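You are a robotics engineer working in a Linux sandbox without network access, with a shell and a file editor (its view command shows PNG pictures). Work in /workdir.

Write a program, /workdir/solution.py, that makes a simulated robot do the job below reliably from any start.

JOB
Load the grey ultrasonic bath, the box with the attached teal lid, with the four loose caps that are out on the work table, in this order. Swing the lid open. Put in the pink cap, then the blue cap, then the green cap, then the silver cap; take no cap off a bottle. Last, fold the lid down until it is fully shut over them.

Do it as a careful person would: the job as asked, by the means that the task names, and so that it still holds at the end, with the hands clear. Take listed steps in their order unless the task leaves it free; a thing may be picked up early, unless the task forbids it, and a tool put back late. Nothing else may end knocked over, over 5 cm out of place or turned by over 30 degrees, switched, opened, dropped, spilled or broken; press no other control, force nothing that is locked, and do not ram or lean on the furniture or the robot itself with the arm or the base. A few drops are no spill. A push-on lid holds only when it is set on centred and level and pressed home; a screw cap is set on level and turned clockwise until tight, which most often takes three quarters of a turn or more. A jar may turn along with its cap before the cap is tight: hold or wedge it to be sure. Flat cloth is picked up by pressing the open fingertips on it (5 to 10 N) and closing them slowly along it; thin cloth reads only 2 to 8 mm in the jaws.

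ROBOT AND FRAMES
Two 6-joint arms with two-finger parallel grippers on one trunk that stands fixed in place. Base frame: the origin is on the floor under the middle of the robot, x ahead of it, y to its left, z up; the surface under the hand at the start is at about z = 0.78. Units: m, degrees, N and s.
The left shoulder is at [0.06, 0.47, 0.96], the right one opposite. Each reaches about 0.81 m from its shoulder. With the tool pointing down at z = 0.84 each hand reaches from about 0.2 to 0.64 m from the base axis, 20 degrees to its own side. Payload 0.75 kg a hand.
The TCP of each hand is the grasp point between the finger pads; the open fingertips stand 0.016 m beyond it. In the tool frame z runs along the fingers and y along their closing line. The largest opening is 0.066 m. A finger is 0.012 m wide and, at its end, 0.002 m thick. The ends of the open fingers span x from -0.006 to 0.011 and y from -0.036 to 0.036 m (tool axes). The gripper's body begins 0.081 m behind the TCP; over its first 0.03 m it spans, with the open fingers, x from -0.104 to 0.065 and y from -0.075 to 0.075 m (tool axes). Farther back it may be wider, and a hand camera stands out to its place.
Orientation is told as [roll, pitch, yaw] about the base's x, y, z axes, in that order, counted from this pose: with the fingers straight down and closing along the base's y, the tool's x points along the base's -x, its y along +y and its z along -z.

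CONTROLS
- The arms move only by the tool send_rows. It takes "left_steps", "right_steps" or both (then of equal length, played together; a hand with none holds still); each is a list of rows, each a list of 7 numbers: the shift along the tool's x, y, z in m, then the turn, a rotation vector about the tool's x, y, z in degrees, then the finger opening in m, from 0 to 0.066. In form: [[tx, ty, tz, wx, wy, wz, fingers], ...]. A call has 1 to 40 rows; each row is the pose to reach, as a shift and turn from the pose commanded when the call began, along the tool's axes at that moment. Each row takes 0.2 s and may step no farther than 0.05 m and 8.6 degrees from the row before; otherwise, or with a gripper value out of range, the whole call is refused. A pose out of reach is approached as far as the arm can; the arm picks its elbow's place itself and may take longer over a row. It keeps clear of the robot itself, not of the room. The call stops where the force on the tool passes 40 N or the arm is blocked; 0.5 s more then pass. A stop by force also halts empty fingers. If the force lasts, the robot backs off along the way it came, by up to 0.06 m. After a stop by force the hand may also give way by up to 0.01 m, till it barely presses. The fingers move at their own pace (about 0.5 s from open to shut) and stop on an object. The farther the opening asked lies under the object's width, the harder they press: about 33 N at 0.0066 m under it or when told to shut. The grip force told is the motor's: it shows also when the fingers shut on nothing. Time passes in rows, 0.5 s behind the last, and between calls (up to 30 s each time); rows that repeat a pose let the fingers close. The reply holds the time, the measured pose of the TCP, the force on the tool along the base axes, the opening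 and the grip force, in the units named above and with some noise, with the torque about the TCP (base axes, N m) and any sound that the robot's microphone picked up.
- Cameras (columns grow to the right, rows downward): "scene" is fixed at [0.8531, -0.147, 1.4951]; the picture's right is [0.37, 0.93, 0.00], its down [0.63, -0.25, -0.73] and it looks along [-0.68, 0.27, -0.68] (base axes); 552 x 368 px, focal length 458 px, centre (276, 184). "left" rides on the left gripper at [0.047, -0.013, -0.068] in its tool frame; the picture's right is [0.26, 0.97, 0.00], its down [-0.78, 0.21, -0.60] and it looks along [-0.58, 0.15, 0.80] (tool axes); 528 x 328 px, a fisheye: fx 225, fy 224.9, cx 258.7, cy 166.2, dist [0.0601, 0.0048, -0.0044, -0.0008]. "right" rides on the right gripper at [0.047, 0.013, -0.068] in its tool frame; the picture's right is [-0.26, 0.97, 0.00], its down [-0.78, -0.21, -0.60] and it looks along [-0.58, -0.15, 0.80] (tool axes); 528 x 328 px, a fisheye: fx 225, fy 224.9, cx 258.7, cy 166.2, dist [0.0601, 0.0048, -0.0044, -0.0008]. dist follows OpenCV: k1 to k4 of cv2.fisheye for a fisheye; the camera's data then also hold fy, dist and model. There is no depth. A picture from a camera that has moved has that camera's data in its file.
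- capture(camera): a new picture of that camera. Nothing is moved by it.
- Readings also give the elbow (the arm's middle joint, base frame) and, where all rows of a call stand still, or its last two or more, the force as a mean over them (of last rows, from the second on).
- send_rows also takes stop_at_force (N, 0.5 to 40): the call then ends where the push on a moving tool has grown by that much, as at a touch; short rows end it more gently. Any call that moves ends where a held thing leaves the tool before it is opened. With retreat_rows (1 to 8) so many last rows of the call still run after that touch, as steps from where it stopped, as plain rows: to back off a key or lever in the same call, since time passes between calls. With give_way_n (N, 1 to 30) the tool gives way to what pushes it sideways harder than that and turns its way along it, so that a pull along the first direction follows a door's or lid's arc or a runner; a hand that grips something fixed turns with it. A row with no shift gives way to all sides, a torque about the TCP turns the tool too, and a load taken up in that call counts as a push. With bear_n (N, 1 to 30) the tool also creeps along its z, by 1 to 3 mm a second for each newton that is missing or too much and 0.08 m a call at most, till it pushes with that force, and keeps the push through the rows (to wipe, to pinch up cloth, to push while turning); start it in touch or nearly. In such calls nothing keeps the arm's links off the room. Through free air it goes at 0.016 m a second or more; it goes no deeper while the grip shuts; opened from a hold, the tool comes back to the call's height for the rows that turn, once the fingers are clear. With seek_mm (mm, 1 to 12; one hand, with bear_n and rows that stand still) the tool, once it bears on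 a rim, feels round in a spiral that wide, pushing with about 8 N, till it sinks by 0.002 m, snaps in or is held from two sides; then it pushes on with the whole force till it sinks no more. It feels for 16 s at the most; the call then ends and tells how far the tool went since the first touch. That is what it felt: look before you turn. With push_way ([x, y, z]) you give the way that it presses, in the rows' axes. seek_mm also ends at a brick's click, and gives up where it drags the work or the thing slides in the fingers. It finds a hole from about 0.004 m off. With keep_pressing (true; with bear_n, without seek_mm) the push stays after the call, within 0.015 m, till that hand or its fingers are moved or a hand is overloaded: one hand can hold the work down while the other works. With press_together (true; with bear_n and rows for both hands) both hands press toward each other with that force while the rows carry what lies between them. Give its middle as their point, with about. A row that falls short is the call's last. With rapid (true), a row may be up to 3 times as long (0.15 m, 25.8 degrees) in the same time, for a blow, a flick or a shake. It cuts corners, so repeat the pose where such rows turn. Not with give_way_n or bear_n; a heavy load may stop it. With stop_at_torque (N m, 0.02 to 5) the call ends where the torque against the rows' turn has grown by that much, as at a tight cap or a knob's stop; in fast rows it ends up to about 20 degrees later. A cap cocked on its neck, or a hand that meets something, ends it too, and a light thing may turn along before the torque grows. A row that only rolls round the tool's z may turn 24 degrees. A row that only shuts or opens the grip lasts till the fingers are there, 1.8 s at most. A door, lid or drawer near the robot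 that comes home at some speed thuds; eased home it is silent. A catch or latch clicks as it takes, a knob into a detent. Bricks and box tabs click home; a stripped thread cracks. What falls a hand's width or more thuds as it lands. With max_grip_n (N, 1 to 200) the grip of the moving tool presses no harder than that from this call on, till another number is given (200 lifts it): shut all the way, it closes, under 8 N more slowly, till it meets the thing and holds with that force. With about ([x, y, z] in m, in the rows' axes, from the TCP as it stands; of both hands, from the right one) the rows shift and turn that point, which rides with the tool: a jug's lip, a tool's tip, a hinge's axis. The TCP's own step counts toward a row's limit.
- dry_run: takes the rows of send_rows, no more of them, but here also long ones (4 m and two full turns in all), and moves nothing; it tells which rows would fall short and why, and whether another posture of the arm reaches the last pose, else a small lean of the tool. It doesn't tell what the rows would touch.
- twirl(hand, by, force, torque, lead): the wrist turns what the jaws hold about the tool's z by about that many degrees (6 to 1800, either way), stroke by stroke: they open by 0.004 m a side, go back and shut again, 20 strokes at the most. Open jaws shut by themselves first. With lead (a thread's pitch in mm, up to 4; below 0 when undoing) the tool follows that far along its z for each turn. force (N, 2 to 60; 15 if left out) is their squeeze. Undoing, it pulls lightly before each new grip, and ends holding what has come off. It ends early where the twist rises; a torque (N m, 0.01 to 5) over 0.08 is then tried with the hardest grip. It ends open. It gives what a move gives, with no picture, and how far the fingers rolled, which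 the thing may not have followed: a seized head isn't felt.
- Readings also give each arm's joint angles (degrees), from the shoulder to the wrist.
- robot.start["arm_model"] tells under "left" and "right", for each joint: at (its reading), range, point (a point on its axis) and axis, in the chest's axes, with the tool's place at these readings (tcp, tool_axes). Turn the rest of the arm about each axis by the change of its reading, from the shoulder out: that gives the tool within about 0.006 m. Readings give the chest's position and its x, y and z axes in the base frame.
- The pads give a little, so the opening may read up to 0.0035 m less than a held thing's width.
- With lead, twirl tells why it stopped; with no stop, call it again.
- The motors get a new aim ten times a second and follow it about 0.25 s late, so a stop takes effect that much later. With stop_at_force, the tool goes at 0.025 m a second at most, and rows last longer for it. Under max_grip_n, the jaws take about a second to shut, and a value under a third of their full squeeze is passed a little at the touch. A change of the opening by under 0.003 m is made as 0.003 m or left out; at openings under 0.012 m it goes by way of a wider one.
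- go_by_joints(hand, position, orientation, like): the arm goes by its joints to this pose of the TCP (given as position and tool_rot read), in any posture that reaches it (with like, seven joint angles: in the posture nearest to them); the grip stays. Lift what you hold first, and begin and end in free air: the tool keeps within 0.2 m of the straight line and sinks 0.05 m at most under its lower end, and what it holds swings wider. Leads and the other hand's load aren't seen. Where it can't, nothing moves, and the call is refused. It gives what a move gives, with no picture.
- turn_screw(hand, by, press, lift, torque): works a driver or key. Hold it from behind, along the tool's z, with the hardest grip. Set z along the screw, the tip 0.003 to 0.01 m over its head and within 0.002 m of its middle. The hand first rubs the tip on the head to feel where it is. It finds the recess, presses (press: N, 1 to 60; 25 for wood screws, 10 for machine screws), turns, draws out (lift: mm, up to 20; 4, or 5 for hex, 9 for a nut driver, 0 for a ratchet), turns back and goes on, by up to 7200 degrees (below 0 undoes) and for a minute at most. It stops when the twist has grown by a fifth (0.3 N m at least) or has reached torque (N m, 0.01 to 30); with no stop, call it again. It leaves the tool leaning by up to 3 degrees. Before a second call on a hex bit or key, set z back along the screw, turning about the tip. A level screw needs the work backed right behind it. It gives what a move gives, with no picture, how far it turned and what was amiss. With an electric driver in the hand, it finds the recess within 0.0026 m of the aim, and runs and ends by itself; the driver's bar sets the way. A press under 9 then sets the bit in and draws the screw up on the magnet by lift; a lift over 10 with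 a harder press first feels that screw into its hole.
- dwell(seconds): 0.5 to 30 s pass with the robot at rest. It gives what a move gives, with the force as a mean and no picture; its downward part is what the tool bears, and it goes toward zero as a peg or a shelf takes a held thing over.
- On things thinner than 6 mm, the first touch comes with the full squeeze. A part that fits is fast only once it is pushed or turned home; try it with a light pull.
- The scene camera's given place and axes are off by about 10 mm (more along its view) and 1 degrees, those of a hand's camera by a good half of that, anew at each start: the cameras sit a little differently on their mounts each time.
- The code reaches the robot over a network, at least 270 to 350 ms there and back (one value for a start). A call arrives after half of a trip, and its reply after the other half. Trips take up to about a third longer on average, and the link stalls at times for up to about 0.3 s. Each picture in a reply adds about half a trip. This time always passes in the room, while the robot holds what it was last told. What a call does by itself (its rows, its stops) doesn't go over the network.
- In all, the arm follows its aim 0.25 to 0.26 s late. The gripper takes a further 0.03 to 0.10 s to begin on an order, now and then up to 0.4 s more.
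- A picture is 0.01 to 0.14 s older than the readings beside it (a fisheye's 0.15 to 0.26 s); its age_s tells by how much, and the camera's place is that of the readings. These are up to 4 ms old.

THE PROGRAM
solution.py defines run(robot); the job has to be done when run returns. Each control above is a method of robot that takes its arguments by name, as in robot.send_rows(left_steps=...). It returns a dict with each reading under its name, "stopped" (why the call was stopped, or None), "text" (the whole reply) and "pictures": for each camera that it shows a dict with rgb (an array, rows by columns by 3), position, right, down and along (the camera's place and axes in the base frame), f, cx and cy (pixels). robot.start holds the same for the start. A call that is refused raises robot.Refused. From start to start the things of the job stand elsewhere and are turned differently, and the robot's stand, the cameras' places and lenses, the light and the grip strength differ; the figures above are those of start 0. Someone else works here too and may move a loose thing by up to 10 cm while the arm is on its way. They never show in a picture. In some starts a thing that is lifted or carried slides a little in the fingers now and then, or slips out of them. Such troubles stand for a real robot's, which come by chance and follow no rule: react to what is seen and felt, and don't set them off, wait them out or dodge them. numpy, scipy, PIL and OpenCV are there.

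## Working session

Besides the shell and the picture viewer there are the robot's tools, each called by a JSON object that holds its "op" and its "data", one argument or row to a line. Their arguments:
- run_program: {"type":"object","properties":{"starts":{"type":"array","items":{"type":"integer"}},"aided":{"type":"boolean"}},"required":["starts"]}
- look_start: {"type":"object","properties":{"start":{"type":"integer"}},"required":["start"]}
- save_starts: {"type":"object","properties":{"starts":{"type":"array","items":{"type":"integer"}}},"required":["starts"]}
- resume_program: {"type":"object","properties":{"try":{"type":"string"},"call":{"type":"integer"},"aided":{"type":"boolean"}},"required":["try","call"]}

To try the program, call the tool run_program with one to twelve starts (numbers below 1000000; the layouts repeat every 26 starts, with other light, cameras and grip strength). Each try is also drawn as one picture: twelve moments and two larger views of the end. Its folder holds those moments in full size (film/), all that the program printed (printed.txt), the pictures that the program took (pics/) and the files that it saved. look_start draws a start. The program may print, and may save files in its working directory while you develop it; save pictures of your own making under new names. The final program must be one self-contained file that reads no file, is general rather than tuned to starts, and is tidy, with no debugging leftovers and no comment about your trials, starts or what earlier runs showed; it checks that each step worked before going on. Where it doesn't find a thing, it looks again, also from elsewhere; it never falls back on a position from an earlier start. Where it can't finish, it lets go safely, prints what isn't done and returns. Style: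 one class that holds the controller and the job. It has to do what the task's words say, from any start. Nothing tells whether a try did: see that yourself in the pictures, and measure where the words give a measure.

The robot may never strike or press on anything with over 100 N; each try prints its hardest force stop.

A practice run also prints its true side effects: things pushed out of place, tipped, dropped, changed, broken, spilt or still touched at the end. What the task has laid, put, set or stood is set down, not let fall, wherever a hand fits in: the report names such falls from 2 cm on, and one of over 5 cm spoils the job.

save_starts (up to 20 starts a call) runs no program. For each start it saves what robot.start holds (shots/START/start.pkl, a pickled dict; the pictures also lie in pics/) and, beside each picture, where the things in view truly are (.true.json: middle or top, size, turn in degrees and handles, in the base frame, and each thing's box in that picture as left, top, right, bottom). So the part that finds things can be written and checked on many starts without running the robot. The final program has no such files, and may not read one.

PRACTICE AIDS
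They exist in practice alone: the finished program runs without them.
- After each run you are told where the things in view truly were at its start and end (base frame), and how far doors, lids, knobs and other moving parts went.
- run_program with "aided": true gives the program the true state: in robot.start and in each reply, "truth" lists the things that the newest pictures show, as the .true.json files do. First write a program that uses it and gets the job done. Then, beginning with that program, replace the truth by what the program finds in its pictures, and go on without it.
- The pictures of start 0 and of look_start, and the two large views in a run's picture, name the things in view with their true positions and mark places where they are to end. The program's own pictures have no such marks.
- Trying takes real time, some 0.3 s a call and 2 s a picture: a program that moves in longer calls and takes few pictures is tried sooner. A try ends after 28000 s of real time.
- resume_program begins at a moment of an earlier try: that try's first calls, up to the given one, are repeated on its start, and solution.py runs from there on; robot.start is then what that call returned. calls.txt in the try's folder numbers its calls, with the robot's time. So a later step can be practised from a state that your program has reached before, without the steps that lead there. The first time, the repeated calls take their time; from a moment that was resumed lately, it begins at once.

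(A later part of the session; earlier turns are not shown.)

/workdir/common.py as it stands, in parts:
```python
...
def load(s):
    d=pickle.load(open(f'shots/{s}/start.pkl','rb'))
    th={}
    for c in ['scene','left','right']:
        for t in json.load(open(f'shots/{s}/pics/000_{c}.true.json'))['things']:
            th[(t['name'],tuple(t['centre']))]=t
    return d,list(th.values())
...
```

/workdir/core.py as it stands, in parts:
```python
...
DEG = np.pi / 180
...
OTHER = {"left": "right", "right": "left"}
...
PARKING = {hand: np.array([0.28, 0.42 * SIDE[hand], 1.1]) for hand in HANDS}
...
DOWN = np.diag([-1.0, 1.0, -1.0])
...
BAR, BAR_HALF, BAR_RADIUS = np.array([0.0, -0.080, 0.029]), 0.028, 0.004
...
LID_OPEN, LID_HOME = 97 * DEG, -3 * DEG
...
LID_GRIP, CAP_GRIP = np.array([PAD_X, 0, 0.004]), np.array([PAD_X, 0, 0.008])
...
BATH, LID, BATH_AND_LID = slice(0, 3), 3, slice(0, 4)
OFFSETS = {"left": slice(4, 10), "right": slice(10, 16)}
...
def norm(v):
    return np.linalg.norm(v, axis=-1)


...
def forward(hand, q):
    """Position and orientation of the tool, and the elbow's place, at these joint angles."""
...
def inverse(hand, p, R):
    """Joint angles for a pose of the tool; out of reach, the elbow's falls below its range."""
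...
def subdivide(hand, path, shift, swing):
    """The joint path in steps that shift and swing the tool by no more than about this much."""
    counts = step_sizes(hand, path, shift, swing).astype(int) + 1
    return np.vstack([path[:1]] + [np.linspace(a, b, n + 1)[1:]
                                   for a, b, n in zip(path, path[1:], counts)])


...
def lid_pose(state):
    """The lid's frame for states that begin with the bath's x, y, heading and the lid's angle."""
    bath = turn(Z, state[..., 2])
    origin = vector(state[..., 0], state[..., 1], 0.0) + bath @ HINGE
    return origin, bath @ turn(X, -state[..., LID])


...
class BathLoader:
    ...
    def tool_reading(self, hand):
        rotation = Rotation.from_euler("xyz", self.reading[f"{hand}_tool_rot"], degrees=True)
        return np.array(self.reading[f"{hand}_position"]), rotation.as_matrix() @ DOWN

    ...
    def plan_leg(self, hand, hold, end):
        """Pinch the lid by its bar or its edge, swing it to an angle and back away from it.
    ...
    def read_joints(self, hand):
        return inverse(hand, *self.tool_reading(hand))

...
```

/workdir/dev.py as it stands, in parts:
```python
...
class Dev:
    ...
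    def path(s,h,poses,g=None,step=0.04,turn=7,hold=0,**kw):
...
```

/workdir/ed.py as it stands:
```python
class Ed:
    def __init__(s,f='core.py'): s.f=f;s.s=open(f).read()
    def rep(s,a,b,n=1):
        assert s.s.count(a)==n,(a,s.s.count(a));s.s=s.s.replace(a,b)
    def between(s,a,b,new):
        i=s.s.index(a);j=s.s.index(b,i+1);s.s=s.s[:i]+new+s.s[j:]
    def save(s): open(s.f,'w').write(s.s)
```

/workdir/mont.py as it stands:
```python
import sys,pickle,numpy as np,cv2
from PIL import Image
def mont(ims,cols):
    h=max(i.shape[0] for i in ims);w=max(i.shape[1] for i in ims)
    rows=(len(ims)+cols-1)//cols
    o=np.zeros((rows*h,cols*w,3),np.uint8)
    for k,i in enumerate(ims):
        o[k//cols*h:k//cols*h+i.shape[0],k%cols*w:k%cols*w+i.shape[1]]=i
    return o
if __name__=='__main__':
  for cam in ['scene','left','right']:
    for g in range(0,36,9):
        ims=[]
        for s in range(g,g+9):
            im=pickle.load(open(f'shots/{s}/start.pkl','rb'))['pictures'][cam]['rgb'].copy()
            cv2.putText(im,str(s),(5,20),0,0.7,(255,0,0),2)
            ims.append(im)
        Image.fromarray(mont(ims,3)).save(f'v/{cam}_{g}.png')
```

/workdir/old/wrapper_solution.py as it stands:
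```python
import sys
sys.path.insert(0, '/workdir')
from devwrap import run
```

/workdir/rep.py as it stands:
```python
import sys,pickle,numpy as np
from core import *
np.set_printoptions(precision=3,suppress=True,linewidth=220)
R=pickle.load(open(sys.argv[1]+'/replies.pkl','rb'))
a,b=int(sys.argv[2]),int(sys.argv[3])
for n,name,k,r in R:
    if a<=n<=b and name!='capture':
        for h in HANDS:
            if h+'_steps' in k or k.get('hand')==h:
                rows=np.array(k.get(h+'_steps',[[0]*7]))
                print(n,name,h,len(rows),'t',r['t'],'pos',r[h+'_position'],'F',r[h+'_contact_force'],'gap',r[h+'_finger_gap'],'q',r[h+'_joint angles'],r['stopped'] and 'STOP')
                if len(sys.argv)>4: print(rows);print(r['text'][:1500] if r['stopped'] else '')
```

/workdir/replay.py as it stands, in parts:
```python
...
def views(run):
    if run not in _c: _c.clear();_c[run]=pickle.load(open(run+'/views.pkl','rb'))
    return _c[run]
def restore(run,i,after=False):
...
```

```bash
cd /workdir && for s in 50 102; do tail -42 runs/022_start$s/trace.txt | grep -v "plan_leg" | sed 's/ [pbgs]L\?T\?(0[^)]*)//g; s/\(pink\|blue\|green\|silver\):0.[0-9]*//g; s/  */ /g' | cut -c1-170| tail -26; done; python3 rep.py runs/022_start50 170 184;  python3 rep.py runs/019_start76 1 400 | tail -22 | head -16
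```

```text
 165 450.5 = True
 166 450.5 look[46] scene ['lid'] bath(0.5409,0.0458,-83.4) lid 30.0 | +(lid,0.82,0.2) 
 166 450.5 take_lid(<right bar c=8.7 [0.669, 0.003, -1.12, -0.666, 0.479, 0.397]>)
 168 458.1 grip(right, 0.0660) = 0.0659 [0.0s]
 169 458.1 look[47] scene ['lid'] bath(0.5408,0.0461,-83.4) lid 29.9 | +(lid,0.79,0.8) 
 170 458.1 look[48] right ['lid'] bath(0.5408,0.0458,-83.3) lid 29.4 | +(lid,0.21,0.5) 
 170 458.1 bath_stays(right) = True [0.3s]
 171 462.6 grip(right, 0.0240) = 0.0255 [0.0s]
 172 464.8 reach right -> True calls 1 miss [ 0.3 -0.5 -0.3]
 173 467.2 reach right -> True calls 1 miss [ 0.5 0.2 -0.1]
 174 469.6 grip(right, 0.0000, 8) = 0.0067 [0.0s]
 174 469.6 = True
 174 469.6 leave_lid(left)
 175 471.0 grip(left, 0.0200) = 0.0200 [0.0s]
 177 477.6 carry_lid(right, arr(9, 6), -0.0524)
 178 479.1 !! STOPPED send_rows: stopped in row 4 (right hand): the force on the tool passed its limit at 40 N (the readings are from after the stop); the commanded pose 
 179 480.5 !! STOPPED send_rows: stopped in row 3 (right hand): the force on the tool passed its limit at 40 N (the readings are from after the stop); the commanded pose 
 180 481.8 !! STOPPED send_rows: stopped in row 3 (right hand): the force on the tool passed its limit at 40 N (the readings are from after the stop); the commanded pose 
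 180 481.8 = False
 180 481.8 leave_lid(right)
 181 483.6 grip(right, 0.0380) = 0.0377 [0.0s]
 182 486.1 ## heard: thud
 182 486.1 measure_lid()
 183 486.1 look[49] scene ['lid'] bath(0.5415,0.0461,-83.2) lid 0.4 | +(lid,0.96,0.2) 
 187 500.1 grip(right, 0.0660) = 0.0655 [0.0s]
 188 500.1 look[50] right ['lid'] bath(0.5413,0.0457,-83.2) lid -0.3 | +(lid,0.76,2.6) 
 167 461.5 = True
 168 461.5 look[46] scene ['lid'] bath(0.5386,0.0406,-83.2) lid 29.8 | +(lid,0.65,6.8) 
 168 461.5 take_lid(<right bar c=7.1 [0.017, -0.003, -1.107, -0.662, 0.448, 0.339]>)
 170 469.5 grip(right, 0.0660) = 0.0656 [0.0s]
 171 469.5 look[47] scene ['lid'] bath(0.5388,0.0405,-83.2) lid 29.5 | +(lid,0.61,0.3) 
 172 469.5 look[48] right ['lid'] bath(0.5391,0.0419,-82.9) lid 29.1 | +(lid,0.47,18.9) 
 172 469.5 bath_stays(right) = True [0.3s]
 173 474.0 grip(right, 0.0240) = 0.0256 [0.0s]
 174 476.3 reach right -> True calls 1 miss [-0.4 -0.8 -1.3]
 175 478.9 reach right -> True calls 1 miss [-0.7 -0.1 0.3]
 176 481.4 grip(right, 0.0000, 8) = 0.0074 [0.0s]
 176 481.4 = True
 176 481.4 leave_lid(left)
 177 482.9 grip(left, 0.0200) = 0.0202 [0.0s]
 179 489.9 carry_lid(right, arr(9, 6), -0.0524)
 180 491.4 !! STOPPED send_rows: stopped in row 3 (right hand): the force on the tool passed its limit at 40 N (the readings are from after the stop); the commanded pose 
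 181 492.8 !! STOPPED send_rows: stopped in row 3 (right hand): the force on the tool passed its limit at 40 N (the readings are from after the stop); the commanded pose 
 182 494.3 !! STOPPED send_rows: stopped in row 3 (right hand): the force on the tool passed its limit at 40 N (the readings are from after the stop); the commanded pose 
 182 494.3 = False
 182 494.3 leave_lid(right)
 183 496.3 grip(right, 0.0380) = 0.0384 [0.0s]
 184 498.6 ## heard: thud
 184 498.6 measure_lid()
 185 498.6 look[49] scene ['lid'] bath(0.5436,0.0453,-82.6) lid -0.5 | +(lid,0.85,7.8) 
 189 510.8 grip(right, 0.0660) = 0.0659 [0.0s]
 190 510.8 look[50] right ['lid'] bath(0.5435,0.0452,-82.4) lid -0.7 | +(lid,0.71,1.3) 
171 send_rows right 2 t 462.6 pos [0.5252, 0.0129, 1.0038] F [-4.2, -4.4, -2.7] gap 0.0255 q [45.6, 39.5, 0.0, 50.8, 1.8, 47.6, -59.6] None
172 send_rows right 7 t 464.8 pos [0.5381, 0.0267, 0.9816] F [-19.7, -20.1, -4.3] gap 0.0255 q [45.9, 45.0, 0.0, 45.3, 0.9, 47.0, -59.3] None
173 send_rows right 8 t 467.2 pos [0.5495, 0.04, 0.9633] F [-21.8, -21.8, -3.3] gap 0.0255 q [46.0, 51.4, 0.0, 36.8, 0.7, 49.1, -59.2] None
174 send_rows right 2 t 469.6 pos [0.55, 0.0406, 0.9627] F [-12.8, -13.1, 0.4] gap 0.0067 q [45.9, 51.6, 0.0, 36.6, 1.2, 49.0, -59.2] None
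175 send_rows left 2 t 471.0 pos [0.4999, 0.1212, 0.9448] F [1.2, 0.0, 3.0] gap 0.02 q [31.2, 21.6, 0.0, 112.6, 137.6, 31.5, -33.2] None
176 send_rows left 5 t 472.8 pos [0.4687, 0.1643, 0.9618] F [12.3, -8.2, -6.1] gap 0.02 q [27.9, 12.5, 0.0, 123.3, 135.2, 34.1, -32.6] None
177 send_rows left 20 t 477.6 pos [0.2791, 0.4197, 1.0973] F [2.6, 0.2, -7.1] gap 0.02 q [12.7, -24.7, 0.0, 107.1, 0.3, 97.9, 12.3] None
178 send_rows right 9 t 479.1 pos [0.5448, 0.0407, 0.9571] F [-21.7, -22.4, -1.6] gap 0.0056 q [46.4, 50.3, 0.0, 40.0, 0.5, 47.1, -58.6] STOP
179 send_rows right 11 t 480.5 pos [0.5456, 0.0409, 0.9557] F [-1.0, -1.1, 0.7] gap 0.0056 q [46.4, 50.3, 0.0, 40.5, 0.2, 46.2, -58.7] STOP
180 send_rows right 17 t 481.8 pos [0.5451, 0.0408, 0.9552] F [-2.6, -2.4, -0.5] gap 0.0056 q [46.4, 50.0, 0.0, 41.3, 0.2, 45.7, -58.6] STOP
181 send_rows right 2 t 483.6 pos [0.5446, 0.041, 0.9542] F [-4.5, -3.9, 0.0] gap 0.0377 q [46.4, 50.0, 0.0, 41.4, 0.3, 45.6, -58.7] None
182 send_rows right 8 t 486.1 pos [0.5197, 0.0141, 1.0136] F [21.0, 22.8, 3.4] gap 0.0377 q [46.4, 36.5, 0.0, 55.6, 0.2, 42.9, -58.8] None
184 send_rows right 17 t 490.9 pos [0.2808, -0.42, 1.1035] F [10.8, 3.5, 5.7] gap 0.0377 q [12.7, -24.6, 0.0, 105.8, 0.1, 98.6, 12.5] None
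157 send_rows left 7 t 447.4 pos [0.6096, 0.1542, 1.0122] F [-16.5, 5.7, -1.5] gap 0.0228 q [16.0, 44.7, 0.0, 46.4, 53.8, 71.3, 106.4] None
158 send_rows left 4 t 449.0 pos [0.6105, 0.154, 1.0146] F [-26.7, 6.6, -4.9] gap 0.0228 q [15.9, 44.8, 0.0, 46.0, 53.9, 71.3, 106.4] None
159 send_rows left 6 t 451.1 pos [0.611, 0.1333, 1.0021] F [-25.8, 8.1, -3.1] gap 0.0228 q [17.9, 47.0, 0.0, 44.5, 54.0, 69.3, 106.9] None
160 send_rows left 2 t 453.8 pos [0.6117, 0.1323, 1.0024] F [3.3, 1.1, 4.6] gap 0.0058 q [17.9, 47.6, 0.0, 43.4, 54.3, 69.8, 107.4] None
161 send_rows left 39 t 462.5 pos [0.516, 0.1244, 0.9666] F [14.3, -5.2, 1.0] gap 0.0049 q [29.2, 20.0, 0.0, 106.0, 112.8, 25.6, -0.1] None
162 send_rows left 23 t 467.9 pos [0.5022, 0.1217, 0.949] F [-1.2, 0.7, 7.5] gap 0.0049 q [31.6, 20.8, 0.0, 112.1, 137.8, 29.1, -32.1] None
164 send_rows right 17 t 474.5 pos [0.5307, 0.0155, 1.0059] F [-17.0, -16.5, -3.0] gap 0.0236 q [43.7, 39.9, 0.0, 50.8, 10.5, 45.8, -67.0] None
167 send_rows right 2 t 477.0 pos [0.5308, 0.0162, 1.006] F [-13.5, -14.6, -1.9] gap 0.0236 q [43.7, 40.0, 0.0, 50.6, 10.5, 45.8, -67.0] None
168 send_rows right 7 t 479.2 pos [0.5421, 0.0316, 0.9849] F [-19.0, -20.7, -4.1] gap 0.0236 q [44.1, 45.9, 0.0, 43.9, 9.9, 46.5, -66.3] None
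169 send_rows right 9 t 481.9 pos [0.5512, 0.0462, 0.967] F [-22.0, -21.4, -4.1] gap 0.0236 q [44.5, 52.6, 0.0, 34.6, 8.8, 49.1, -64.4] None
170 send_rows right 2 t 484.3 pos [0.5496, 0.0473, 0.9655] F [4.2, 3.1, 7.5] gap 0.0075 q [44.8, 52.9, 0.0, 34.1, 8.4, 49.7, -64.1] None
171 send_rows left 2 t 486.6 pos [0.5018, 0.1219, 0.9475] F [3.5, -1.8, 1.2] gap 0.0201 q [31.6, 21.0, 0.0, 112.3, 138.9, 29.5, -32.9] None
172 send_rows left 5 t 488.4 pos [0.4701, 0.1647, 0.9635] F [12.0, -9.1, -6.0] gap 0.0201 q [28.2, 11.9, 0.0, 122.9, 134.7, 32.0, -30.9] None
173 send_rows left 20 t 493.3 pos [0.2793, 0.4187, 1.1004] F [2.8, -1.5, -8.1] gap 0.0201 q [12.8, -25.0, 0.0, 106.7, 0.4, 98.0, 12.3] None
174 send_rows right 11 t 496.3 pos [0.5264, 0.0452, 0.9377] F [23.1, 26.0, 1.0] gap 0.0075 q [49.6, 46.5, 0.0, 51.9, -10.4, 37.5, -49.7] None
175 send_rows right 22 t 501.6 pos [0.5238, 0.045, 0.9328] F [21.1, 23.5, 0.5] gap 0.0075 q [50.6, 46.3, 0.0, 53.5, -15.3, 36.5, -45.3] None
```

```bash
cd /workdir && cat > hand24.py <<'E'
from replay import *
run=sys.argv[1];V=views(run)
for label,i,end in (('open',max(k for k,d in enumerate(V[:20]) if 'after' in d and d['after'][3]<0.1 and d['camera']!='scene'),LID_OPEN),('shut',max(k for k,d in enumerate(V) if 'after' in d and d['after'][3]>1.5),LID_HOME)):
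    L,v=restore(run,i,True);start=L.state[LID];print(label,L.state[:4])
    first,second=("bar","edge") if end>start else ("edge","bar")
    hand='right' if end>start else 'left'
    for mid in (12,16,20,24,30):
        leg=L.plan_leg(hand,first,mid*DEG);L.state[LID],L.stance[hand]=mid*DEG,leg.path[-3]
        l2=L.plan_leg(OTHER[hand],second,end);L.state[LID],L.stance[hand]=start,None
        el=lambda l:((l.path-L.state[OFFSETS[l.hand]])[:,2]/DEG).round()
        print(mid,first,round(leg.cost,1),el(leg).min(),second,round(l2.cost,1),el(l2).min(),leg.choice,l2.choice,flush=True)
E
export OMP_NUM_THREADS=1; python3 hand24.py runs/022_start50 > s0.txt 2>&1 & OMP_NUM_THREADS=1 python3 hand24.py runs/022_start102 > s1.txt 2>&1; wait; cat s0.txt s1.txt; grep -l "take_lid(<[a-z]* edge" runs/0[12]*/trace.txt
```

```text
open [ 0.542  0.046 -1.446 -0.005]
12 bar 1.9 46.0 edge 12.1 52.0 [ 0.929 -0.    -1.07  -1.127  0.004  0.116] [ 0.967 -0.078 -1.71  -1.691 -1.268 -1.045]
16 bar 2.2 45.0 edge 4.5 46.0 [ 0.529  0.002 -1.068 -1.12   0.076  0.187] [ 0.528 -0.078 -1.475 -1.631 -1.131 -0.99 ]
20 bar 2.6 43.0 edge 2.3 46.0 [ 0.697 -0.    -1.012 -1.096  0.117  0.302] [ 0.924 -0.078 -1.493 -1.643 -1.087 -0.985]
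24 bar 3.7 41.0 edge 2.3 46.0 [ 0.967 -0.001 -0.928 -1.076  0.242  0.421] [ 0.615 -0.078 -1.577 -1.639 -1.079 -0.987]
30 bar 8.0 36.0 edge 2.0 44.0 [ 0.987  0.001 -0.909 -1.14   0.284  0.471] [ 0.714 -0.078 -1.536 -1.624 -0.954 -0.974]
shut [ 0.54   0.045 -1.457  1.672]
12 edge 10.0 41.0 bar 6.1 44.0 [ 0.016 -0.078 -1.71  -1.431 -0.859 -0.15 ] [ 0.423  0.002 -0.622 -0.314  0.634  0.639]
16 edge 4.3 49.0 bar 3.2 46.0 [ 0.602 -0.078 -1.653 -1.483 -1.017 -1.11 ] [ 0.679 -0.    -1.124 -0.773  0.205  0.185]
20 edge 2.4 46.0 bar 3.5 45.0 [ 0.604 -0.078 -1.623 -1.481 -0.984 -1.07 ] [ 0.445 -0.001 -1.118 -0.687  0.26   0.181]
24 edge 2.1 45.0 bar 4.2 42.0 [ 0.929 -0.078 -1.608 -1.589 -0.99  -1.073] [ 0.735 -0.001 -1.089 -0.784  0.408  0.233]
30 edge 1.9 44.0 bar 8.4 36.0 [ 0.948 -0.078 -1.599 -1.547 -0.98  -0.95 ] [ 0.027 -0.002 -1.121 -0.654  0.467  0.386]
open [ 0.544  0.045 -1.446 -0.003]
12 bar 1.9 45.0 edge 12.2 51.0 [ 0.944  0.    -1.076 -1.126  0.004  0.117] [ 1.    -0.078 -1.71  -1.693 -1.27  -1.037]
16 bar 2.2 44.0 edge 4.5 46.0 [ 0.678 -0.    -1.016 -1.124  0.06   0.197] [ 0.817 -0.078 -1.533 -1.651 -1.144 -0.997]
20 bar 2.7 44.0 edge 2.4 46.0 [ 0.946 -0.    -0.977 -1.104  0.17   0.311] [ 0.61  -0.077 -1.492 -1.65  -1.087 -0.993]
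24 bar 3.9 41.0 edge 2.3 45.0 [ 0.825 -0.001 -0.914 -1.092  0.265  0.411] [ 0.989 -0.078 -1.587 -1.641 -1.083 -0.984]
30 bar 8.4 36.0 edge 2.1 44.0 [ 0.66   0.001 -0.909 -1.145  0.278  0.474] [ 0.706 -0.078 -1.551 -1.634 -0.965 -0.979]
shut [ 0.543  0.043 -1.456  1.667]
12 edge 10.1 41.0 bar 5.8 43.0 [ 0.049 -0.078 -1.71  -1.431 -0.873 -0.147] [ 0.219 -0.002 -0.613 -0.265  0.689  0.694]
16 edge 4.3 49.0 bar 3.3 46.0 [ 0.875 -0.078 -1.652 -1.485 -1.025 -1.108] [ 0.761 -0.002 -1.127 -0.776  0.212  0.2  ]
20 edge 2.2 45.0 bar 3.4 45.0 [ 0.673 -0.078 -1.611 -1.53  -0.99  -1.092] [ 0.997 -0.    -1.121 -0.786  0.296  0.231]
24 edge 2.1 46.0 bar 4.2 41.0 [ 0.919 -0.078 -1.631 -1.514 -0.994 -1.034] [ 0.996 -0.001 -1.092 -0.787  0.398  0.237]
30 edge 2.0 45.0 bar 8.4 36.0 [ 0.769 -0.078 -1.613 -1.53  -0.989 -0.939] [ 0.913 -0.001 -1.131 -0.774  0.494  0.294]
runs/014_start24/trace.txt
runs/015_start10/trace.txt
runs/017_start31/trace.txt
runs/018_start36/trace.txt
runs/019_start62/trace.txt
runs/019_start76/trace.txt
runs/020_start1050/trace.txt
runs/022_start102/trace.txt
runs/022_start114/trace.txt
runs/022_start50/trace.txt
runs/022_start88/trace.txt
```

```bash
cd /workdir && python3 - <<'E'
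import pickle,glob,re,numpy as np
from core import *
np.set_printoptions(precision=1,suppress=True,linewidth=220)
# how far from the parking place the hands come to rest, and the radial force readings by elbow angle
miss=[];F={}
for d in sorted(glob.glob('runs/019_*')+glob.glob('runs/02[02]_*')):
    R=pickle.load(open(d+'/replies.pkl','rb'))
    for n,name,k,r in R:
        if name!='send_rows' or 'max_grip_n' in k: continue
        h=next(iter(k))[:-6];m=norm(np.array(r[h+'_position'])-PARKING[h])
        if m<0.04 and np.abs(r[h+'_tool_rot']).max()<8: miss.append((round(m*1000,1),d[5:],n))
        F.setdefault(int(r[h+'_joint angles'][3]//5*5),[]).append(norm(np.array(r[h+'_contact_force'])))
miss.sort();print(len(miss),np.percentile([m[0] for m in miss],[50,90,99]),miss[-24:])
for e in sorted(F): print(e,len(F[e]),np.percentile(F[e],[50,90,99,100]))
E
```

```text
365 [ 1.8  3.7 24.7] [(np.float64(4.6), '020_start1055', 176), (np.float64(4.7), '020_start1048', 162), (np.float64(4.9), '019_start62', 116), (np.float64(5.3), '019_start64', 73), (np.float64(5.3), '019_start64', 169), (np.float64(5.5), '020_start1041', 133), (np.float64(5.5), '022_start102', 179), (np.float64(6.0), '019_start63', 138), (np.float64(6.0), '020_start1046', 156), (np.float64(6.3), '019_start64', 123), (np.float64(6.6), '019_start63', 100), (np.float64(6.8), '019_start59', 117), (np.float64(20.0), '022_start119', 169), (np.float64(20.1), '022_start119', 229), (np.float64(23.4), '022_start119', 209), (np.float64(23.7), '022_start119', 269), (np.float64(23.8), '022_start119', 249), (np.float64(24.2), '022_start119', 199), (np.float64(24.3), '022_start119', 189), (np.float64(24.7), '022_start119', 219), (np.float64(24.8), '022_start119', 179), (np.float64(24.9), '022_start119', 259), (np.float64(25.5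), '022_start119', 239), (np.float64(29.0), '022_start119', 136)]
30 8 [30.7 32.6 33.9 34. ]
35 97 [25.7 34.8 37.4 39.3]
40 414 [21.3 31.4 34.6 36.3]
45 546 [23.6 30.7 34.  36.1]
50 239 [22.9 28.2 32.4 34.8]
55 196 [21.6 27.  30.  31.2]
60 138 [15.  24.5 29.9 32.5]
65 154 [15.7 24.  28.9 29.5]
70 190 [15.4 21.7 23.7 24.7]
75 168 [15.8 20.6 22.6 23.3]
80 151 [14.2 19.  21.9 23. ]
85 146 [14.1 19.1 23.  24.4]
90 155 [14.7 18.6 21.8 22.2]
95 149 [14.1 18.2 21.2 21.8]
100 163 [13.2 16.7 18.1 18.8]
105 511 [12.8 14.5 17.7 21.8]
110 107 [13.3 17.3 18.4 18.5]
115 58 [12.9 16.8 17.3 17.8]
120 40 [13.2 15.8 17.1 17.2]
125 24 [13.9 16.1 16.7 16.8]
130 14 [13.9 15.7 16.9 17. ]
```

```bash
cd /workdir && python3 - <<'E'
from ed import Ed
e=Ed()
e.rep("= (30 * DEG, 45 * DEG), 7, 7","= (20 * DEG, 30 * DEG, 45 * DEG), 7, 7")
e.rep('''        """Send rows; whether they ran to their end. A stop leaves the commanded pose in doubt."""
''','''        """Send rows; whether they ran to their end. After a stop, or a row that falls short, the
        commanded pose is known only roughly."""
''')
e.rep("""            self.command[hand] = self.read_joints(hand)
            self.adrift.add(hand)
        return not""","""            self.command[hand] = self.read_joints(hand)
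        if self.reading["stopped"] or "out of reach" in self.reading["text"]:
            self.adrift.add(hand)
        return not""")
e.rep("""        if hand in self.adrift:
            self.reading = self.robot.go_by_joints(""","""        if hand in self.adrift or norm(self.tool_reading(hand)[0] - PARKING[hand]) > 0.01:
            self.reading = self.robot.go_by_joints(""")
e.rep("there its commanded pose is known again after a stop.","there a commanded pose that has drifted is set right.")
e.rep("""        for _ in range(3):
            path = subdivide(hand, np.vstack([self.true_joints""","""        for _ in range(5):
            path = subdivide(hand, np.vstack([self.true_joints""")
e.save()
E
cat > shut.py <<'E'
import sys,pickle,glob,re,numpy as np
from core import *
np.set_printoptions(precision=1,suppress=True,linewidth=220)
for d in sys.argv[1:]:
    R=pickle.load(open(d+'/replies.pkl','rb'));V=pickle.load(open(d+'/views.pkl','rb'))
    t=open(d+'/trace.txt').read()
    m=re.findall(r'(\d+) +[\d.]+ +leave_lid\((\w+)\)',t);c=re.findall(r'(\d+) +[\d.]+ +carry_lid\((\w+)',t)
    n,h=int(m[-1][0]),m[-1][1];n0=int(c[-1][0])
    st=V[-1]['after'].copy();lid=st[3];st[3]=0
    if lid>0.1: continue
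    o,A=lid_pose(st);out=[]
    byn={x[0]:x for x in R}
    for k in range(n0+1,n+3):
        r=byn[k][3]
        Rr=Rotation.from_euler('xyz',r[h+'_tool_rot'],degrees=True).as_matrix()@DOWN
        q=inverse(h,np.array(r[h+'_position']),Rr)+st[OFFSETS[h]]
        p,Rr,_=forward(h,q);g=(p+Rr@LID_GRIP-o)@A-BAR
        if k>=n-2: out.append(f"{len(byn[k][2].get(h+'_steps',[]))}r {g*1000} gap {r[h+'_finger_gap']*1000:.1f} {'THUD' if 'thud' in r['text'] else ''}")
    print(d[5:].ljust(13),h[0],' | '.join(out))
E
python3 shut.py runs/022_*
```

```text
022_start102  r 8r [ 0.4 14.5 25.3] gap 5.4  | 11r [ 0.4 15.5 23.5] gap 5.4  | 17r [ 0.4 15.2 23.4] gap 5.4  | 2r [ 0.4 15.1 23. ] gap 38.4  | 7r [ 24.6 -14.7  81.5] gap 38.4 THUD
022_start114  l 6r [0.8 5.7 9.2] gap 5.6  | 39r [0.7 0.4 0.1] gap 5.6  | 2r [0.7 1.7 0.5] gap 38.5  | 5r [-10.  -20.6  49.7] gap 38.5 
022_start124  r 36r [ 0.7  4.1 14.7] gap 5.4  | 24r [ 0.6 -0.6  5.4] gap 5.4  | 24r [ 0.7 -2.9 -0.9] gap 5.4  | 2r [ 0.2 -2.6 -1.4] gap 32.2  | 6r [-0.2 36.6 38.2] gap 32.2 
022_start46   r 35r [-0.   3.5 12.3] gap 5.0  | 23r [-0.1 -0.5  4.3] gap 5.0  | 22r [ 0.  -2.6 -1.8] gap 5.0  | 2r [-0.1 -2.7 -1.6] gap 25.9 THUD | 6r [-1.4 39.3 34.2] gap 25.9 
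022_start49   r 23r [-1.3  2.3 10.3] gap 5.5  | 21r [-1.7 -1.1  2.5] gap 5.5  | 21r [-1.7 -2.1 -1.2] gap 5.5  | 2r [ 0.8 -3.4 -4.6] gap 38.3  | 7r [ 1.4 11.1 52.6] gap 38.3 
022_start50   r 9r [ 1.4 20.1 29.1] gap 5.6  | 11r [ 1.3 21.  27.7] gap 5.6  | 17r [ 1.3 20.5 27.2] gap 5.6  | 2r [ 1.1 20.  26.2] gap 37.7  | 8r [25.5 -8.1 85.2] gap 37.7 THUD
022_start72   r 36r [-1.8  3.2 14.8] gap 5.3  | 23r [-1.6 -0.8  6.8] gap 5.3  | 23r [-1.7 -3.2  1. ] gap 5.3  | 2r [-1.6 -3.4  1.3] gap 38.4 THUD | 6r [-0.4 34.5 40.3] gap 38.4 
022_start88   l 6r [-1.3  4.6  7. ] gap 5.5  | 38r [-1.2  0.5 -1. ] gap 5.5 THUD | 2r [-1.3  0.6 -1. ] gap 37.4  | 5r [-12.9 -20.5  50.3] gap 37.4 
022_start93   r 31r [-1.3  3.2 14.2] gap 7.4  | 24r [-1.2 -0.6  7. ] gap 7.3  | 24r [-1.2 -3.1  1.1] gap 7.3  | 2r [-0.5 -2.1 -1.9] gap 32.2  | 7r [11.  36.5 36.5] gap 32.2 
022_start94   l 25r [-1.3  2.6 12. ] gap 7.9  | 23r [-1.  -0.9  3.8] gap 7.9  | 23r [-0.8 -2.1  1.8] gap 7.9  | 2r [-2.5 -3.5 -0.9] gap 38.0  | 7r [-18.3   5.5  55.5] gap 38.0 
022_start98   r 36r [ 1.   2.7 13. ] gap 5.2  | 24r [ 1.1 -1.5  4.6] gap 5.2  | 23r [ 1.2 -3.6 -1.5] gap 5.2  | 2r [ 1.1 -4.1 -1.5] gap 25.9 THUD | 6r [ 2.6 35.3 38.5] gap 25.9 
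```

```bash
cd /workdir && cp old/wrapper_solution.py solution.py && python3 -c "import devwrap" && awk 'length>108' core.py
```

```text
(no output)
```

{"op": "run_program", "data": {
  "starts": [128,154,180,206,140,166,192,145,171,150,142,147],
  "aided": false
}}

```text
start 128: the program ran to its end; ended at 534 s after 183 calls; force stops 0; side effects: none; picture: runs/023_start128/film.png
truly, at the start (base frame, m): bath lid middle [0.546, 0.043, 0.903], turned to -0.0 degrees (shut 0.0, open 100.0); spray cap middle [0.49, 0.2, 0.794], turned -90.0 degrees; spray cap middle [0.45, -0.1, 0.794], turned -90.0 degrees; spray cap middle [0.41, 0.2, 0.794], turned -90.0 degrees; roll-on cap middle [0.38, -0.1, 0.794], turned -90.0 degrees; bath start button middle [0.493, -0.006, 0.836], slid to -0.0 (shut 0.0, open 0.003); ultrasonic bath middle [0.551, 0.043, 0.842], turned -83.0 degrees; ultrasonic bath cord middle [0.602, -0.149, 0.818]
truly, at the end (base frame, m): bath lid middle [0.546, 0.043, 0.903], turned to -0.0 degrees (shut 0.0, open 100.0); spray cap middle [0.565, 0.046, 0.849], turned 24.0 degrees; bath top [0.548, 0.043, 0.835], turned -83.0 degrees; spray cap middle [0.573, 0.002, 0.849], turned -55.0 degrees; spray cap middle [0.571, 0.074, 0.849], turned 83.0 degrees; roll-on cap middle [0.534, 0.058, 0.849], turned -50.0 degrees
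truly, parts that move: bath lid turns from 0 (shut) to 100 (open) degrees: -0 at the start, -0 to 99.1 on the way, -0 at the end; bath start button slides from 0 (shut) to 3 (open) mm: -0 at the start, -0 to -0 on the way, -0 at the end
175 heard: thud
The four caps are in the bath and its lid is shut.
calls 183 t 533.3 real 628 cpu 86 {'go_by_joints': 2, 'send_rows': 351, 'capture': 56}

start 154: the program ran to its end; ended at 543 s after 193 calls; force stops 0; side effects: none; picture: runs/023_start154/film.png
truly, at the start (base frame, m): bath lid middle [0.546, 0.043, 0.903], turned to -0.0 degrees (shut 0.0, open 100.0); spray cap middle [0.49, 0.2, 0.794], turned -90.0 degrees; spray cap middle [0.45, -0.1, 0.794], turned -90.0 degrees; spray cap middle [0.41, 0.2, 0.794], turned -90.0 degrees; roll-on cap middle [0.38, -0.1, 0.794], turned -90.0 degrees; bath start button middle [0.493, -0.006, 0.836], slid to -0.0 (shut 0.0, open 0.003); ultrasonic bath middle [0.551, 0.043, 0.842], turned -83.0 degrees; ultrasonic bath cord middle [0.602, -0.149, 0.818]
truly, at the end (base frame, m): bath lid middle [0.545, 0.044, 0.903], turned to -0.0 degrees (shut 0.0, open 100.0); spray cap middle [0.567, 0.022, 0.849], turned 24.0 degrees; bath top [0.547, 0.044, 0.835], turned -82.0 degrees; spray cap middle [0.567, 0.062, 0.849], turned -45.0 degrees; spray cap middle [0.539, 0.046, 0.849], turned -144.0 degrees; roll-on cap middle [0.56, -0.013, 0.849], turned -66.0 degrees
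truly, parts that move: bath lid turns from 0 (shut) to 100 (open) degrees: -0 at the start, -0 to 97.2 on the way, -0 at the end; bath start button slides from 0 (shut) to 3 (open) mm: -0 at the start, -0 to -0 on the way, -0 at the end
The four caps are in the bath and its lid is shut.
calls 193 t 543.0 real 683 cpu 87 {'go_by_joints': 2, 'send_rows': 379, 'capture': 55}

start 180: the program ran to its end; ended at 544 s after 192 calls; force stops 0; side effects: none; picture: runs/023_start180/film.png
truly, at the start (base frame, m): bath lid middle [0.546, 0.043, 0.903], turned to -0.0 degrees (shut 0.0, open 100.0); spray cap middle [0.49, 0.2, 0.794], turned -90.0 degrees; spray cap middle [0.45, -0.1, 0.794], turned -90.0 degrees; spray cap middle [0.41, 0.2, 0.794], turned -90.0 degrees; roll-on cap middle [0.38, -0.1, 0.794], turned -90.0 degrees; bath start button middle [0.493, -0.006, 0.836], slid to -0.0 (shut 0.0, open 0.003); ultrasonic bath middle [0.551, 0.043, 0.842], turned -84.0 degrees; ultrasonic bath cord middle [0.602, -0.149, 0.818]
truly, at the end (base frame, m): bath lid middle [0.546, 0.043, 0.903], turned to -0.0 degrees (shut 0.0, open 100.0); spray cap middle [0.565, 0.042, 0.849], turned -14.0 degrees; bath top [0.548, 0.043, 0.835], turned -83.0 degrees; spray cap middle [0.572, 0.0, 0.849], turned -63.0 degrees; spray cap middle [0.567, 0.074, 0.849], turned -149.0 degrees; roll-on cap middle [0.545, 0.009, 0.849], turned -62.0 degrees
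truly, parts that move: bath lid turns from 0 (shut) to 100 (open) degrees: -0 at the start, -0 to 96.8 on the way, -0 at the end; bath start button slides from 0 (shut) to 3 (open) mm: -0 at the start, -0 to -0 on the way, -0 at the end
184 heard: thud
The four caps are in the bath and its lid is shut.
calls 192 t 543.6 real 648 cpu 84 {'go_by_joints': 2, 'send_rows': 363, 'capture': 57}

start 206: the program ran to its end; ended at 544 s after 193 calls; force stops 0; side effects: none; picture: runs/023_start206/film.png
truly, at the start (base frame, m): bath lid middle [0.546, 0.043, 0.903], turned to -0.0 degrees (shut 0.0, open 100.0); spray cap middle [0.49, 0.2, 0.794], turned -90.0 degrees; spray cap middle [0.45, -0.1, 0.794], turned -90.0 degrees; spray cap middle [0.41, 0.2, 0.794], turned -90.0 degrees; roll-on cap middle [0.38, -0.1, 0.794], turned -90.0 degrees; bath start button middle [0.493, -0.006, 0.836], slid to -0.0 (shut 0.0, open 0.003); ultrasonic bath middle [0.551, 0.043, 0.842], turned -84.0 degrees; ultrasonic bath cord middle [0.602, -0.149, 0.818]
truly, at the end (base frame, m): bath lid middle [0.546, 0.043, 0.903], turned to -0.0 degrees (shut 0.0, open 100.0); spray cap middle [0.564, 0.063, 0.849], turned 30.0 degrees; bath top [0.548, 0.043, 0.835], turned -83.0 degrees; spray cap middle [0.565, 0.016, 0.849], turned -65.0 degrees; spray cap middle [0.534, 0.034, 0.849], turned 58.0 degrees; roll-on cap middle [0.533, 0.059, 0.849], turned -50.0 degrees
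truly, parts that move: bath lid turns from 0 (shut) to 100 (open) degrees: -0 at the start, -0 to 96.8 on the way, -0 at the end; bath start button slides from 0 (shut) to 3 (open) mm: -0 at the start, -0 to -0 on the way, -0 at the end
185 heard: thud
The four caps are in the bath and its lid is shut.
calls 193 t 544.3 real 645 cpu 85 {'go_by_joints': 2, 'send_rows': 374, 'capture': 50}

start 140: the program ran to its end; ended at 641 s after 220 calls; force stops 0; side effects: none; picture: runs/023_start140/film.png
truly, at the start (base frame, m): bath lid middle [0.509, 0.045, 0.903], turned to -0.0 degrees (shut 0.0, open 100.0); spray cap middle [0.54, 0.2, 0.794], turned -90.0 degrees; spray cap middle [0.5, -0.1, 0.794], turned -90.0 degrees; spray cap middle [0.46, 0.2, 0.794], turned -90.0 degrees; roll-on cap middle [0.43, -0.1, 0.794], turned -90.0 degrees; ultrasonic bath middle [0.514, 0.043, 0.842], turned -116.0 degrees; ultrasonic bath cord middle [0.55, -0.183, 0.795]
truly, at the end (base frame, m): bath lid middle [0.51, 0.043, 0.903], turned to -0.0 degrees (shut 0.0, open 100.0)
truly, parts that move: bath lid turns from 0 (shut) to 100 (open) degrees: -0 at the start, -0 to 98.5 on the way, -0 at the end; bath start button slides from 0 (shut) to 3 (open) mm: -0 at the start, -0 to -0 on the way, -0 at the end
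The four caps are in the bath and its lid is shut.
calls 220 t 640.5 real 770 cpu 113 {'go_by_joints': 2, 'send_rows': 439, 'capture': 60}

start 166: the program ran to its end; ended at 620 s after 206 calls; force stops 0; side effects: none; picture: runs/023_start166/film.png
truly, at the start (base frame, m): bath lid middle [0.509, 0.045, 0.903], turned to -0.0 degrees (shut 0.0, open 100.0); spray cap middle [0.54, 0.2, 0.794], turned -90.0 degrees; spray cap middle [0.5, -0.1, 0.794], turned -90.0 degrees; spray cap middle [0.46, 0.2, 0.794], turned -90.0 degrees; roll-on cap middle [0.43, -0.1, 0.794], turned -90.0 degrees; ultrasonic bath middle [0.514, 0.043, 0.842], turned -116.0 degrees; ultrasonic bath cord middle [0.55, -0.183, 0.795]
truly, at the end (base frame, m): bath lid middle [0.512, 0.042, 0.903], turned to -0.0 degrees (shut 0.0, open 100.0)
truly, parts that move: bath lid turns from 0 (shut) to 100 (open) degrees: -0 at the start, -0 to 98.4 on the way, -0 at the end; bath start button slides from 0 (shut) to 3 (open) mm: -0 at the start, -0 to -0 on the way, -0 at the end
199 heard: thud
The four caps are in the bath and its lid is shut.
calls 206 t 619.4 real 723 cpu 109 {'go_by_joints': 2, 'send_rows': 414, 'capture': 59}

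start 192: the program ran to its end; ended at 630 s after 222 calls; force stops 0; side effects: none; picture: runs/023_start192/film.png
truly, at the start (base frame, m): bath lid middle [0.509, 0.045, 0.903], turned to -0.0 degrees (shut 0.0, open 100.0); spray cap middle [0.54, 0.2, 0.794], turned -90.0 degrees; spray cap middle [0.5, -0.1, 0.794], turned -90.0 degrees; spray cap middle [0.46, 0.2, 0.794], turned -90.0 degrees; roll-on cap middle [0.43, -0.1, 0.794], turned -90.0 degrees; bath start button middle [0.439, 0.032, 0.836], slid to -0.0 (shut 0.0, open 0.003); ultrasonic bath middle [0.514, 0.043, 0.842], turned -116.0 degrees; ultrasonic bath cord middle [0.55, -0.183, 0.795]
truly, at the end (base frame, m): bath lid middle [0.511, 0.044, 0.903], turned to -0.0 degrees (shut 0.0, open 100.0)
truly, parts that move: bath lid turns from 0 (shut) to 100 (open) degrees: -0 at the start, -0 to 100 on the way, -0 at the end; bath start button slides from 0 (shut) to 3 (open) mm: -0 at the start, -0 to -0 on the way, -0 at the end
216 heard: thud
The four caps are in the bath and its lid is shut.
calls 222 t 629.5 real 752 cpu 123 {'go_by_joints': 2, 'send_rows': 417, 'capture': 65}

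start 145: the program ran to its end; ended at 554 s after 197 calls; force stops 0; side effects: none; picture: runs/023_start145/film.png
truly, at the start (base frame, m): bath lid middle [0.506, 0.031, 0.903], turned to -0.0 degrees (shut 0.0, open 100.0); spray cap middle [0.54, 0.15, 0.794], turned -90.0 degrees; spray cap middle [0.5, -0.15, 0.794], turned -90.0 degrees; spray cap middle [0.46, 0.15, 0.794], turned -90.0 degrees; roll-on cap middle [0.43, -0.15, 0.794], turned -90.0 degrees; bath start button middle [0.458, 0.084, 0.836], slid to -0.0 (shut 0.0, open 0.003); ultrasonic bath middle [0.506, 0.026, 0.842], turned -174.0 degrees; ultrasonic bath cord middle [0.518, -0.158, 0.792]
truly, at the end (base frame, m): bath lid middle [0.506, 0.03, 0.903], turned to -0.0 degrees (shut 0.0, open 100.0); spray cap middle [0.535, 0.015, 0.849], turned -103.0 degrees; bath top [0.506, 0.028, 0.835], turned -174.0 degrees; spray cap middle [0.482, 0.007, 0.849], turned 75.0 degrees; spray cap middle [0.517, 0.026, 0.849], turned -80.0 degrees; roll-on cap middle [0.558, 0.026, 0.849], turned -101.0 degrees
truly, parts that move: bath lid turns from 0 (shut) to 100 (open) degrees: -0 at the start, -0 to 98.1 on the way, -0 at the end; bath start button slides from 0 (shut) to 3 (open) mm: -0 at the start, -0 to -0 on the way, -0 at the end
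190 heard: thud
The four caps are in the bath and its lid is shut.
calls 197 t 553.8 real 661 cpu 99 {'go_by_joints': 2, 'send_rows': 352, 'capture': 58}

start 171: the program ran to its end; ended at 549 s after 202 calls; force stops 0; side effects: none; picture: runs/023_start171/film.png
truly, at the start (base frame, m): bath lid middle [0.506, 0.031, 0.903], turned to -0.0 degrees (shut 0.0, open 100.0); spray cap middle [0.54, 0.15, 0.794], turned -90.0 degrees; spray cap middle [0.5, -0.15, 0.794], turned -90.0 degrees; spray cap middle [0.46, 0.15, 0.794], turned -90.0 degrees; roll-on cap middle [0.43, -0.15, 0.794], turned -90.0 degrees; ultrasonic bath middle [0.506, 0.026, 0.842], turned -174.0 degrees; ultrasonic bath cord middle [0.518, -0.158, 0.792]
truly, at the end (base frame, m): bath lid middle [0.506, 0.03, 0.903], turned to -0.0 degrees (shut 0.0, open 100.0); spray cap middle [0.534, 0.02, 0.849], turned -104.0 degrees; bath top [0.506, 0.029, 0.835], turned -174.0 degrees; spray cap middle [0.486, 0.009, 0.849], turned 34.0 degrees; spray cap middle [0.5, 0.039, 0.849], turned -99.0 degrees; roll-on cap middle [0.457, 0.0, 0.849], turned -162.0 degrees
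truly, parts that move: bath lid turns from 0 (shut) to 100 (open) degrees: -0 at the start, -0 to 97.9 on the way, -0 at the end; bath start button slides from 0 (shut) to 3 (open) mm: -0 at the start, -0 to -0 on the way, -0 at the end
The four caps are in the bath and its lid is shut.
calls 202 t 548.7 real 667 cpu 94 {'go_by_joints': 2, 'send_rows': 350, 'capture': 59}

start 150: the program ran to its end; ended at 685 s after 240 calls; force stops 0; side effects: none; picture: runs/023_start150/film.png
truly, at the start (base frame, m): bath lid middle [0.416, 0.094, 0.903], turned to -0.0 degrees (shut 0.0, open 100.0); spray cap middle [0.54, 0.2, 0.794], turned -90.0 degrees; spray cap middle [0.495, -0.1, 0.794], turned -68.0 degrees; spray cap middle [0.46, 0.2, 0.794], turned -90.0 degrees; roll-on cap middle [0.43, -0.1, 0.794], turned -90.0 degrees; bath start button middle [0.374, 0.152, 0.836], slid to -0.0 (shut 0.0, open 0.003); ultrasonic bath middle [0.416, 0.089, 0.842], turned -180.0 degrees; ultrasonic bath cord middle [0.495, -0.087, 0.79]
truly, at the end (base frame, m): bath lid middle [0.416, 0.093, 0.903], turned to -0.0 degrees (shut 0.0, open 100.0); spray cap middle [0.445, 0.076, 0.849], turned -114.0 degrees; bath top [0.416, 0.091, 0.835], turned -180.0 degrees; spray cap middle [0.394, 0.075, 0.849], turned 135.0 degrees; spray cap middle [0.449, 0.101, 0.849], turned 70.0 degrees; roll-on cap middle [0.387, 0.119, 0.843], turned -179.0 degrees; bath start button middle [0.374, 0.151, 0.836], slid to -0.0 (shut 0.0, open 0.003); ultrasonic bath middle [0.416, 0.088, 0.842], turned -180.0 degrees
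truly, parts that move: bath lid turns from 0 (shut) to 100 (open) degrees: -0 at the start, -0 to 100 on the way, -0 at the end; bath start button slides from 0 (shut) to 3 (open) mm: -0 at the start, -0 to -0 on the way, -0 at the end
234 heard: thud
The four caps are in the bath and its lid is shut.
calls 240 t 685.2 real 827 cpu 149 {'go_by_joints': 2, 'send_rows': 419, 'capture': 81}

start 142: the program ran to its end; ended at 580 s after 203 calls; force stops 0; side effects: none; picture: runs/023_start142/film.png
truly, at the start (base frame, m): bath lid middle [0.502, 0.024, 0.903], turned to -0.0 degrees (shut 0.0, open 100.0); spray cap middle [0.49, 0.15, 0.794], turned -90.0 degrees; spray cap middle [0.45, -0.15, 0.794], turned -90.0 degrees; spray cap middle [0.41, 0.15, 0.794], turned -90.0 degrees; roll-on cap middle [0.38, -0.15, 0.794], turned -90.0 degrees; ultrasonic bath middle [0.497, 0.023, 0.842], turned 110.0 degrees; ultrasonic bath cord middle [0.491, -0.094, 0.791]; bath start button middle [0.542, 0.084, 0.836], slid to -0.0 (shut 0.0, open 0.003)
truly, at the end (base frame, m): bath lid middle [0.502, 0.025, 0.903], turned to -0.0 degrees (shut 0.0, open 100.0); bath top [0.5, 0.024, 0.835], turned 110.0 degrees
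truly, parts that move: bath lid turns from 0 (shut) to 100 (open) degrees: -0 at the start, -0 to 98.4 on the way, -0 at the end; bath start button slides from 0 (shut) to 3 (open) mm: -0 at the start, -0 to -0 on the way, -0 at the end
The four caps are in the bath and its lid is shut.
calls 203 t 579.7 real 664 cpu 100 {'go_by_joints': 2, 'send_rows': 377, 'capture': 56}

start 147: the program ran to its end; ended at 504 s after 181 calls; force stops 0; side effects: none; picture: runs/023_start147/film.png
truly, at the start (base frame, m): bath lid middle [0.483, -0.04, 0.903], turned to -0.0 degrees (shut 0.0, open 100.0); spray cap middle [0.49, 0.1, 0.794], turned -90.0 degrees; spray cap middle [0.45, -0.2, 0.794], turned -90.0 degrees; spray cap middle [0.41, 0.1, 0.794], turned -90.0 degrees; roll-on cap middle [0.38, -0.2, 0.794], turned -90.0 degrees; bath start button middle [0.495, -0.11, 0.836], slid to -0.0 (shut 0.0, open 0.003); ultrasonic bath middle [0.485, -0.035, 0.842], turned -26.0 degrees; ultrasonic bath cord middle [0.585, -0.158, 0.791]
truly, at the end (base frame, m): bath lid middle [0.484, -0.039, 0.903], turned to -0.0 degrees (shut 0.0, open 100.0)
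truly, parts that move: bath lid turns from 0 (shut) to 100 (open) degrees: -0 at the start, -0 to 100 on the way, -0 at the end; bath start button slides from 0 (shut) to 3 (open) mm: -0 at the start, -0 to -0 on the way, -0 at the end
The four caps are in the bath and its lid is shut.
calls 181 t 503.7 real 587 cpu 84 {'go_by_joints': 2, 'send_rows': 321, 'capture': 50}
```

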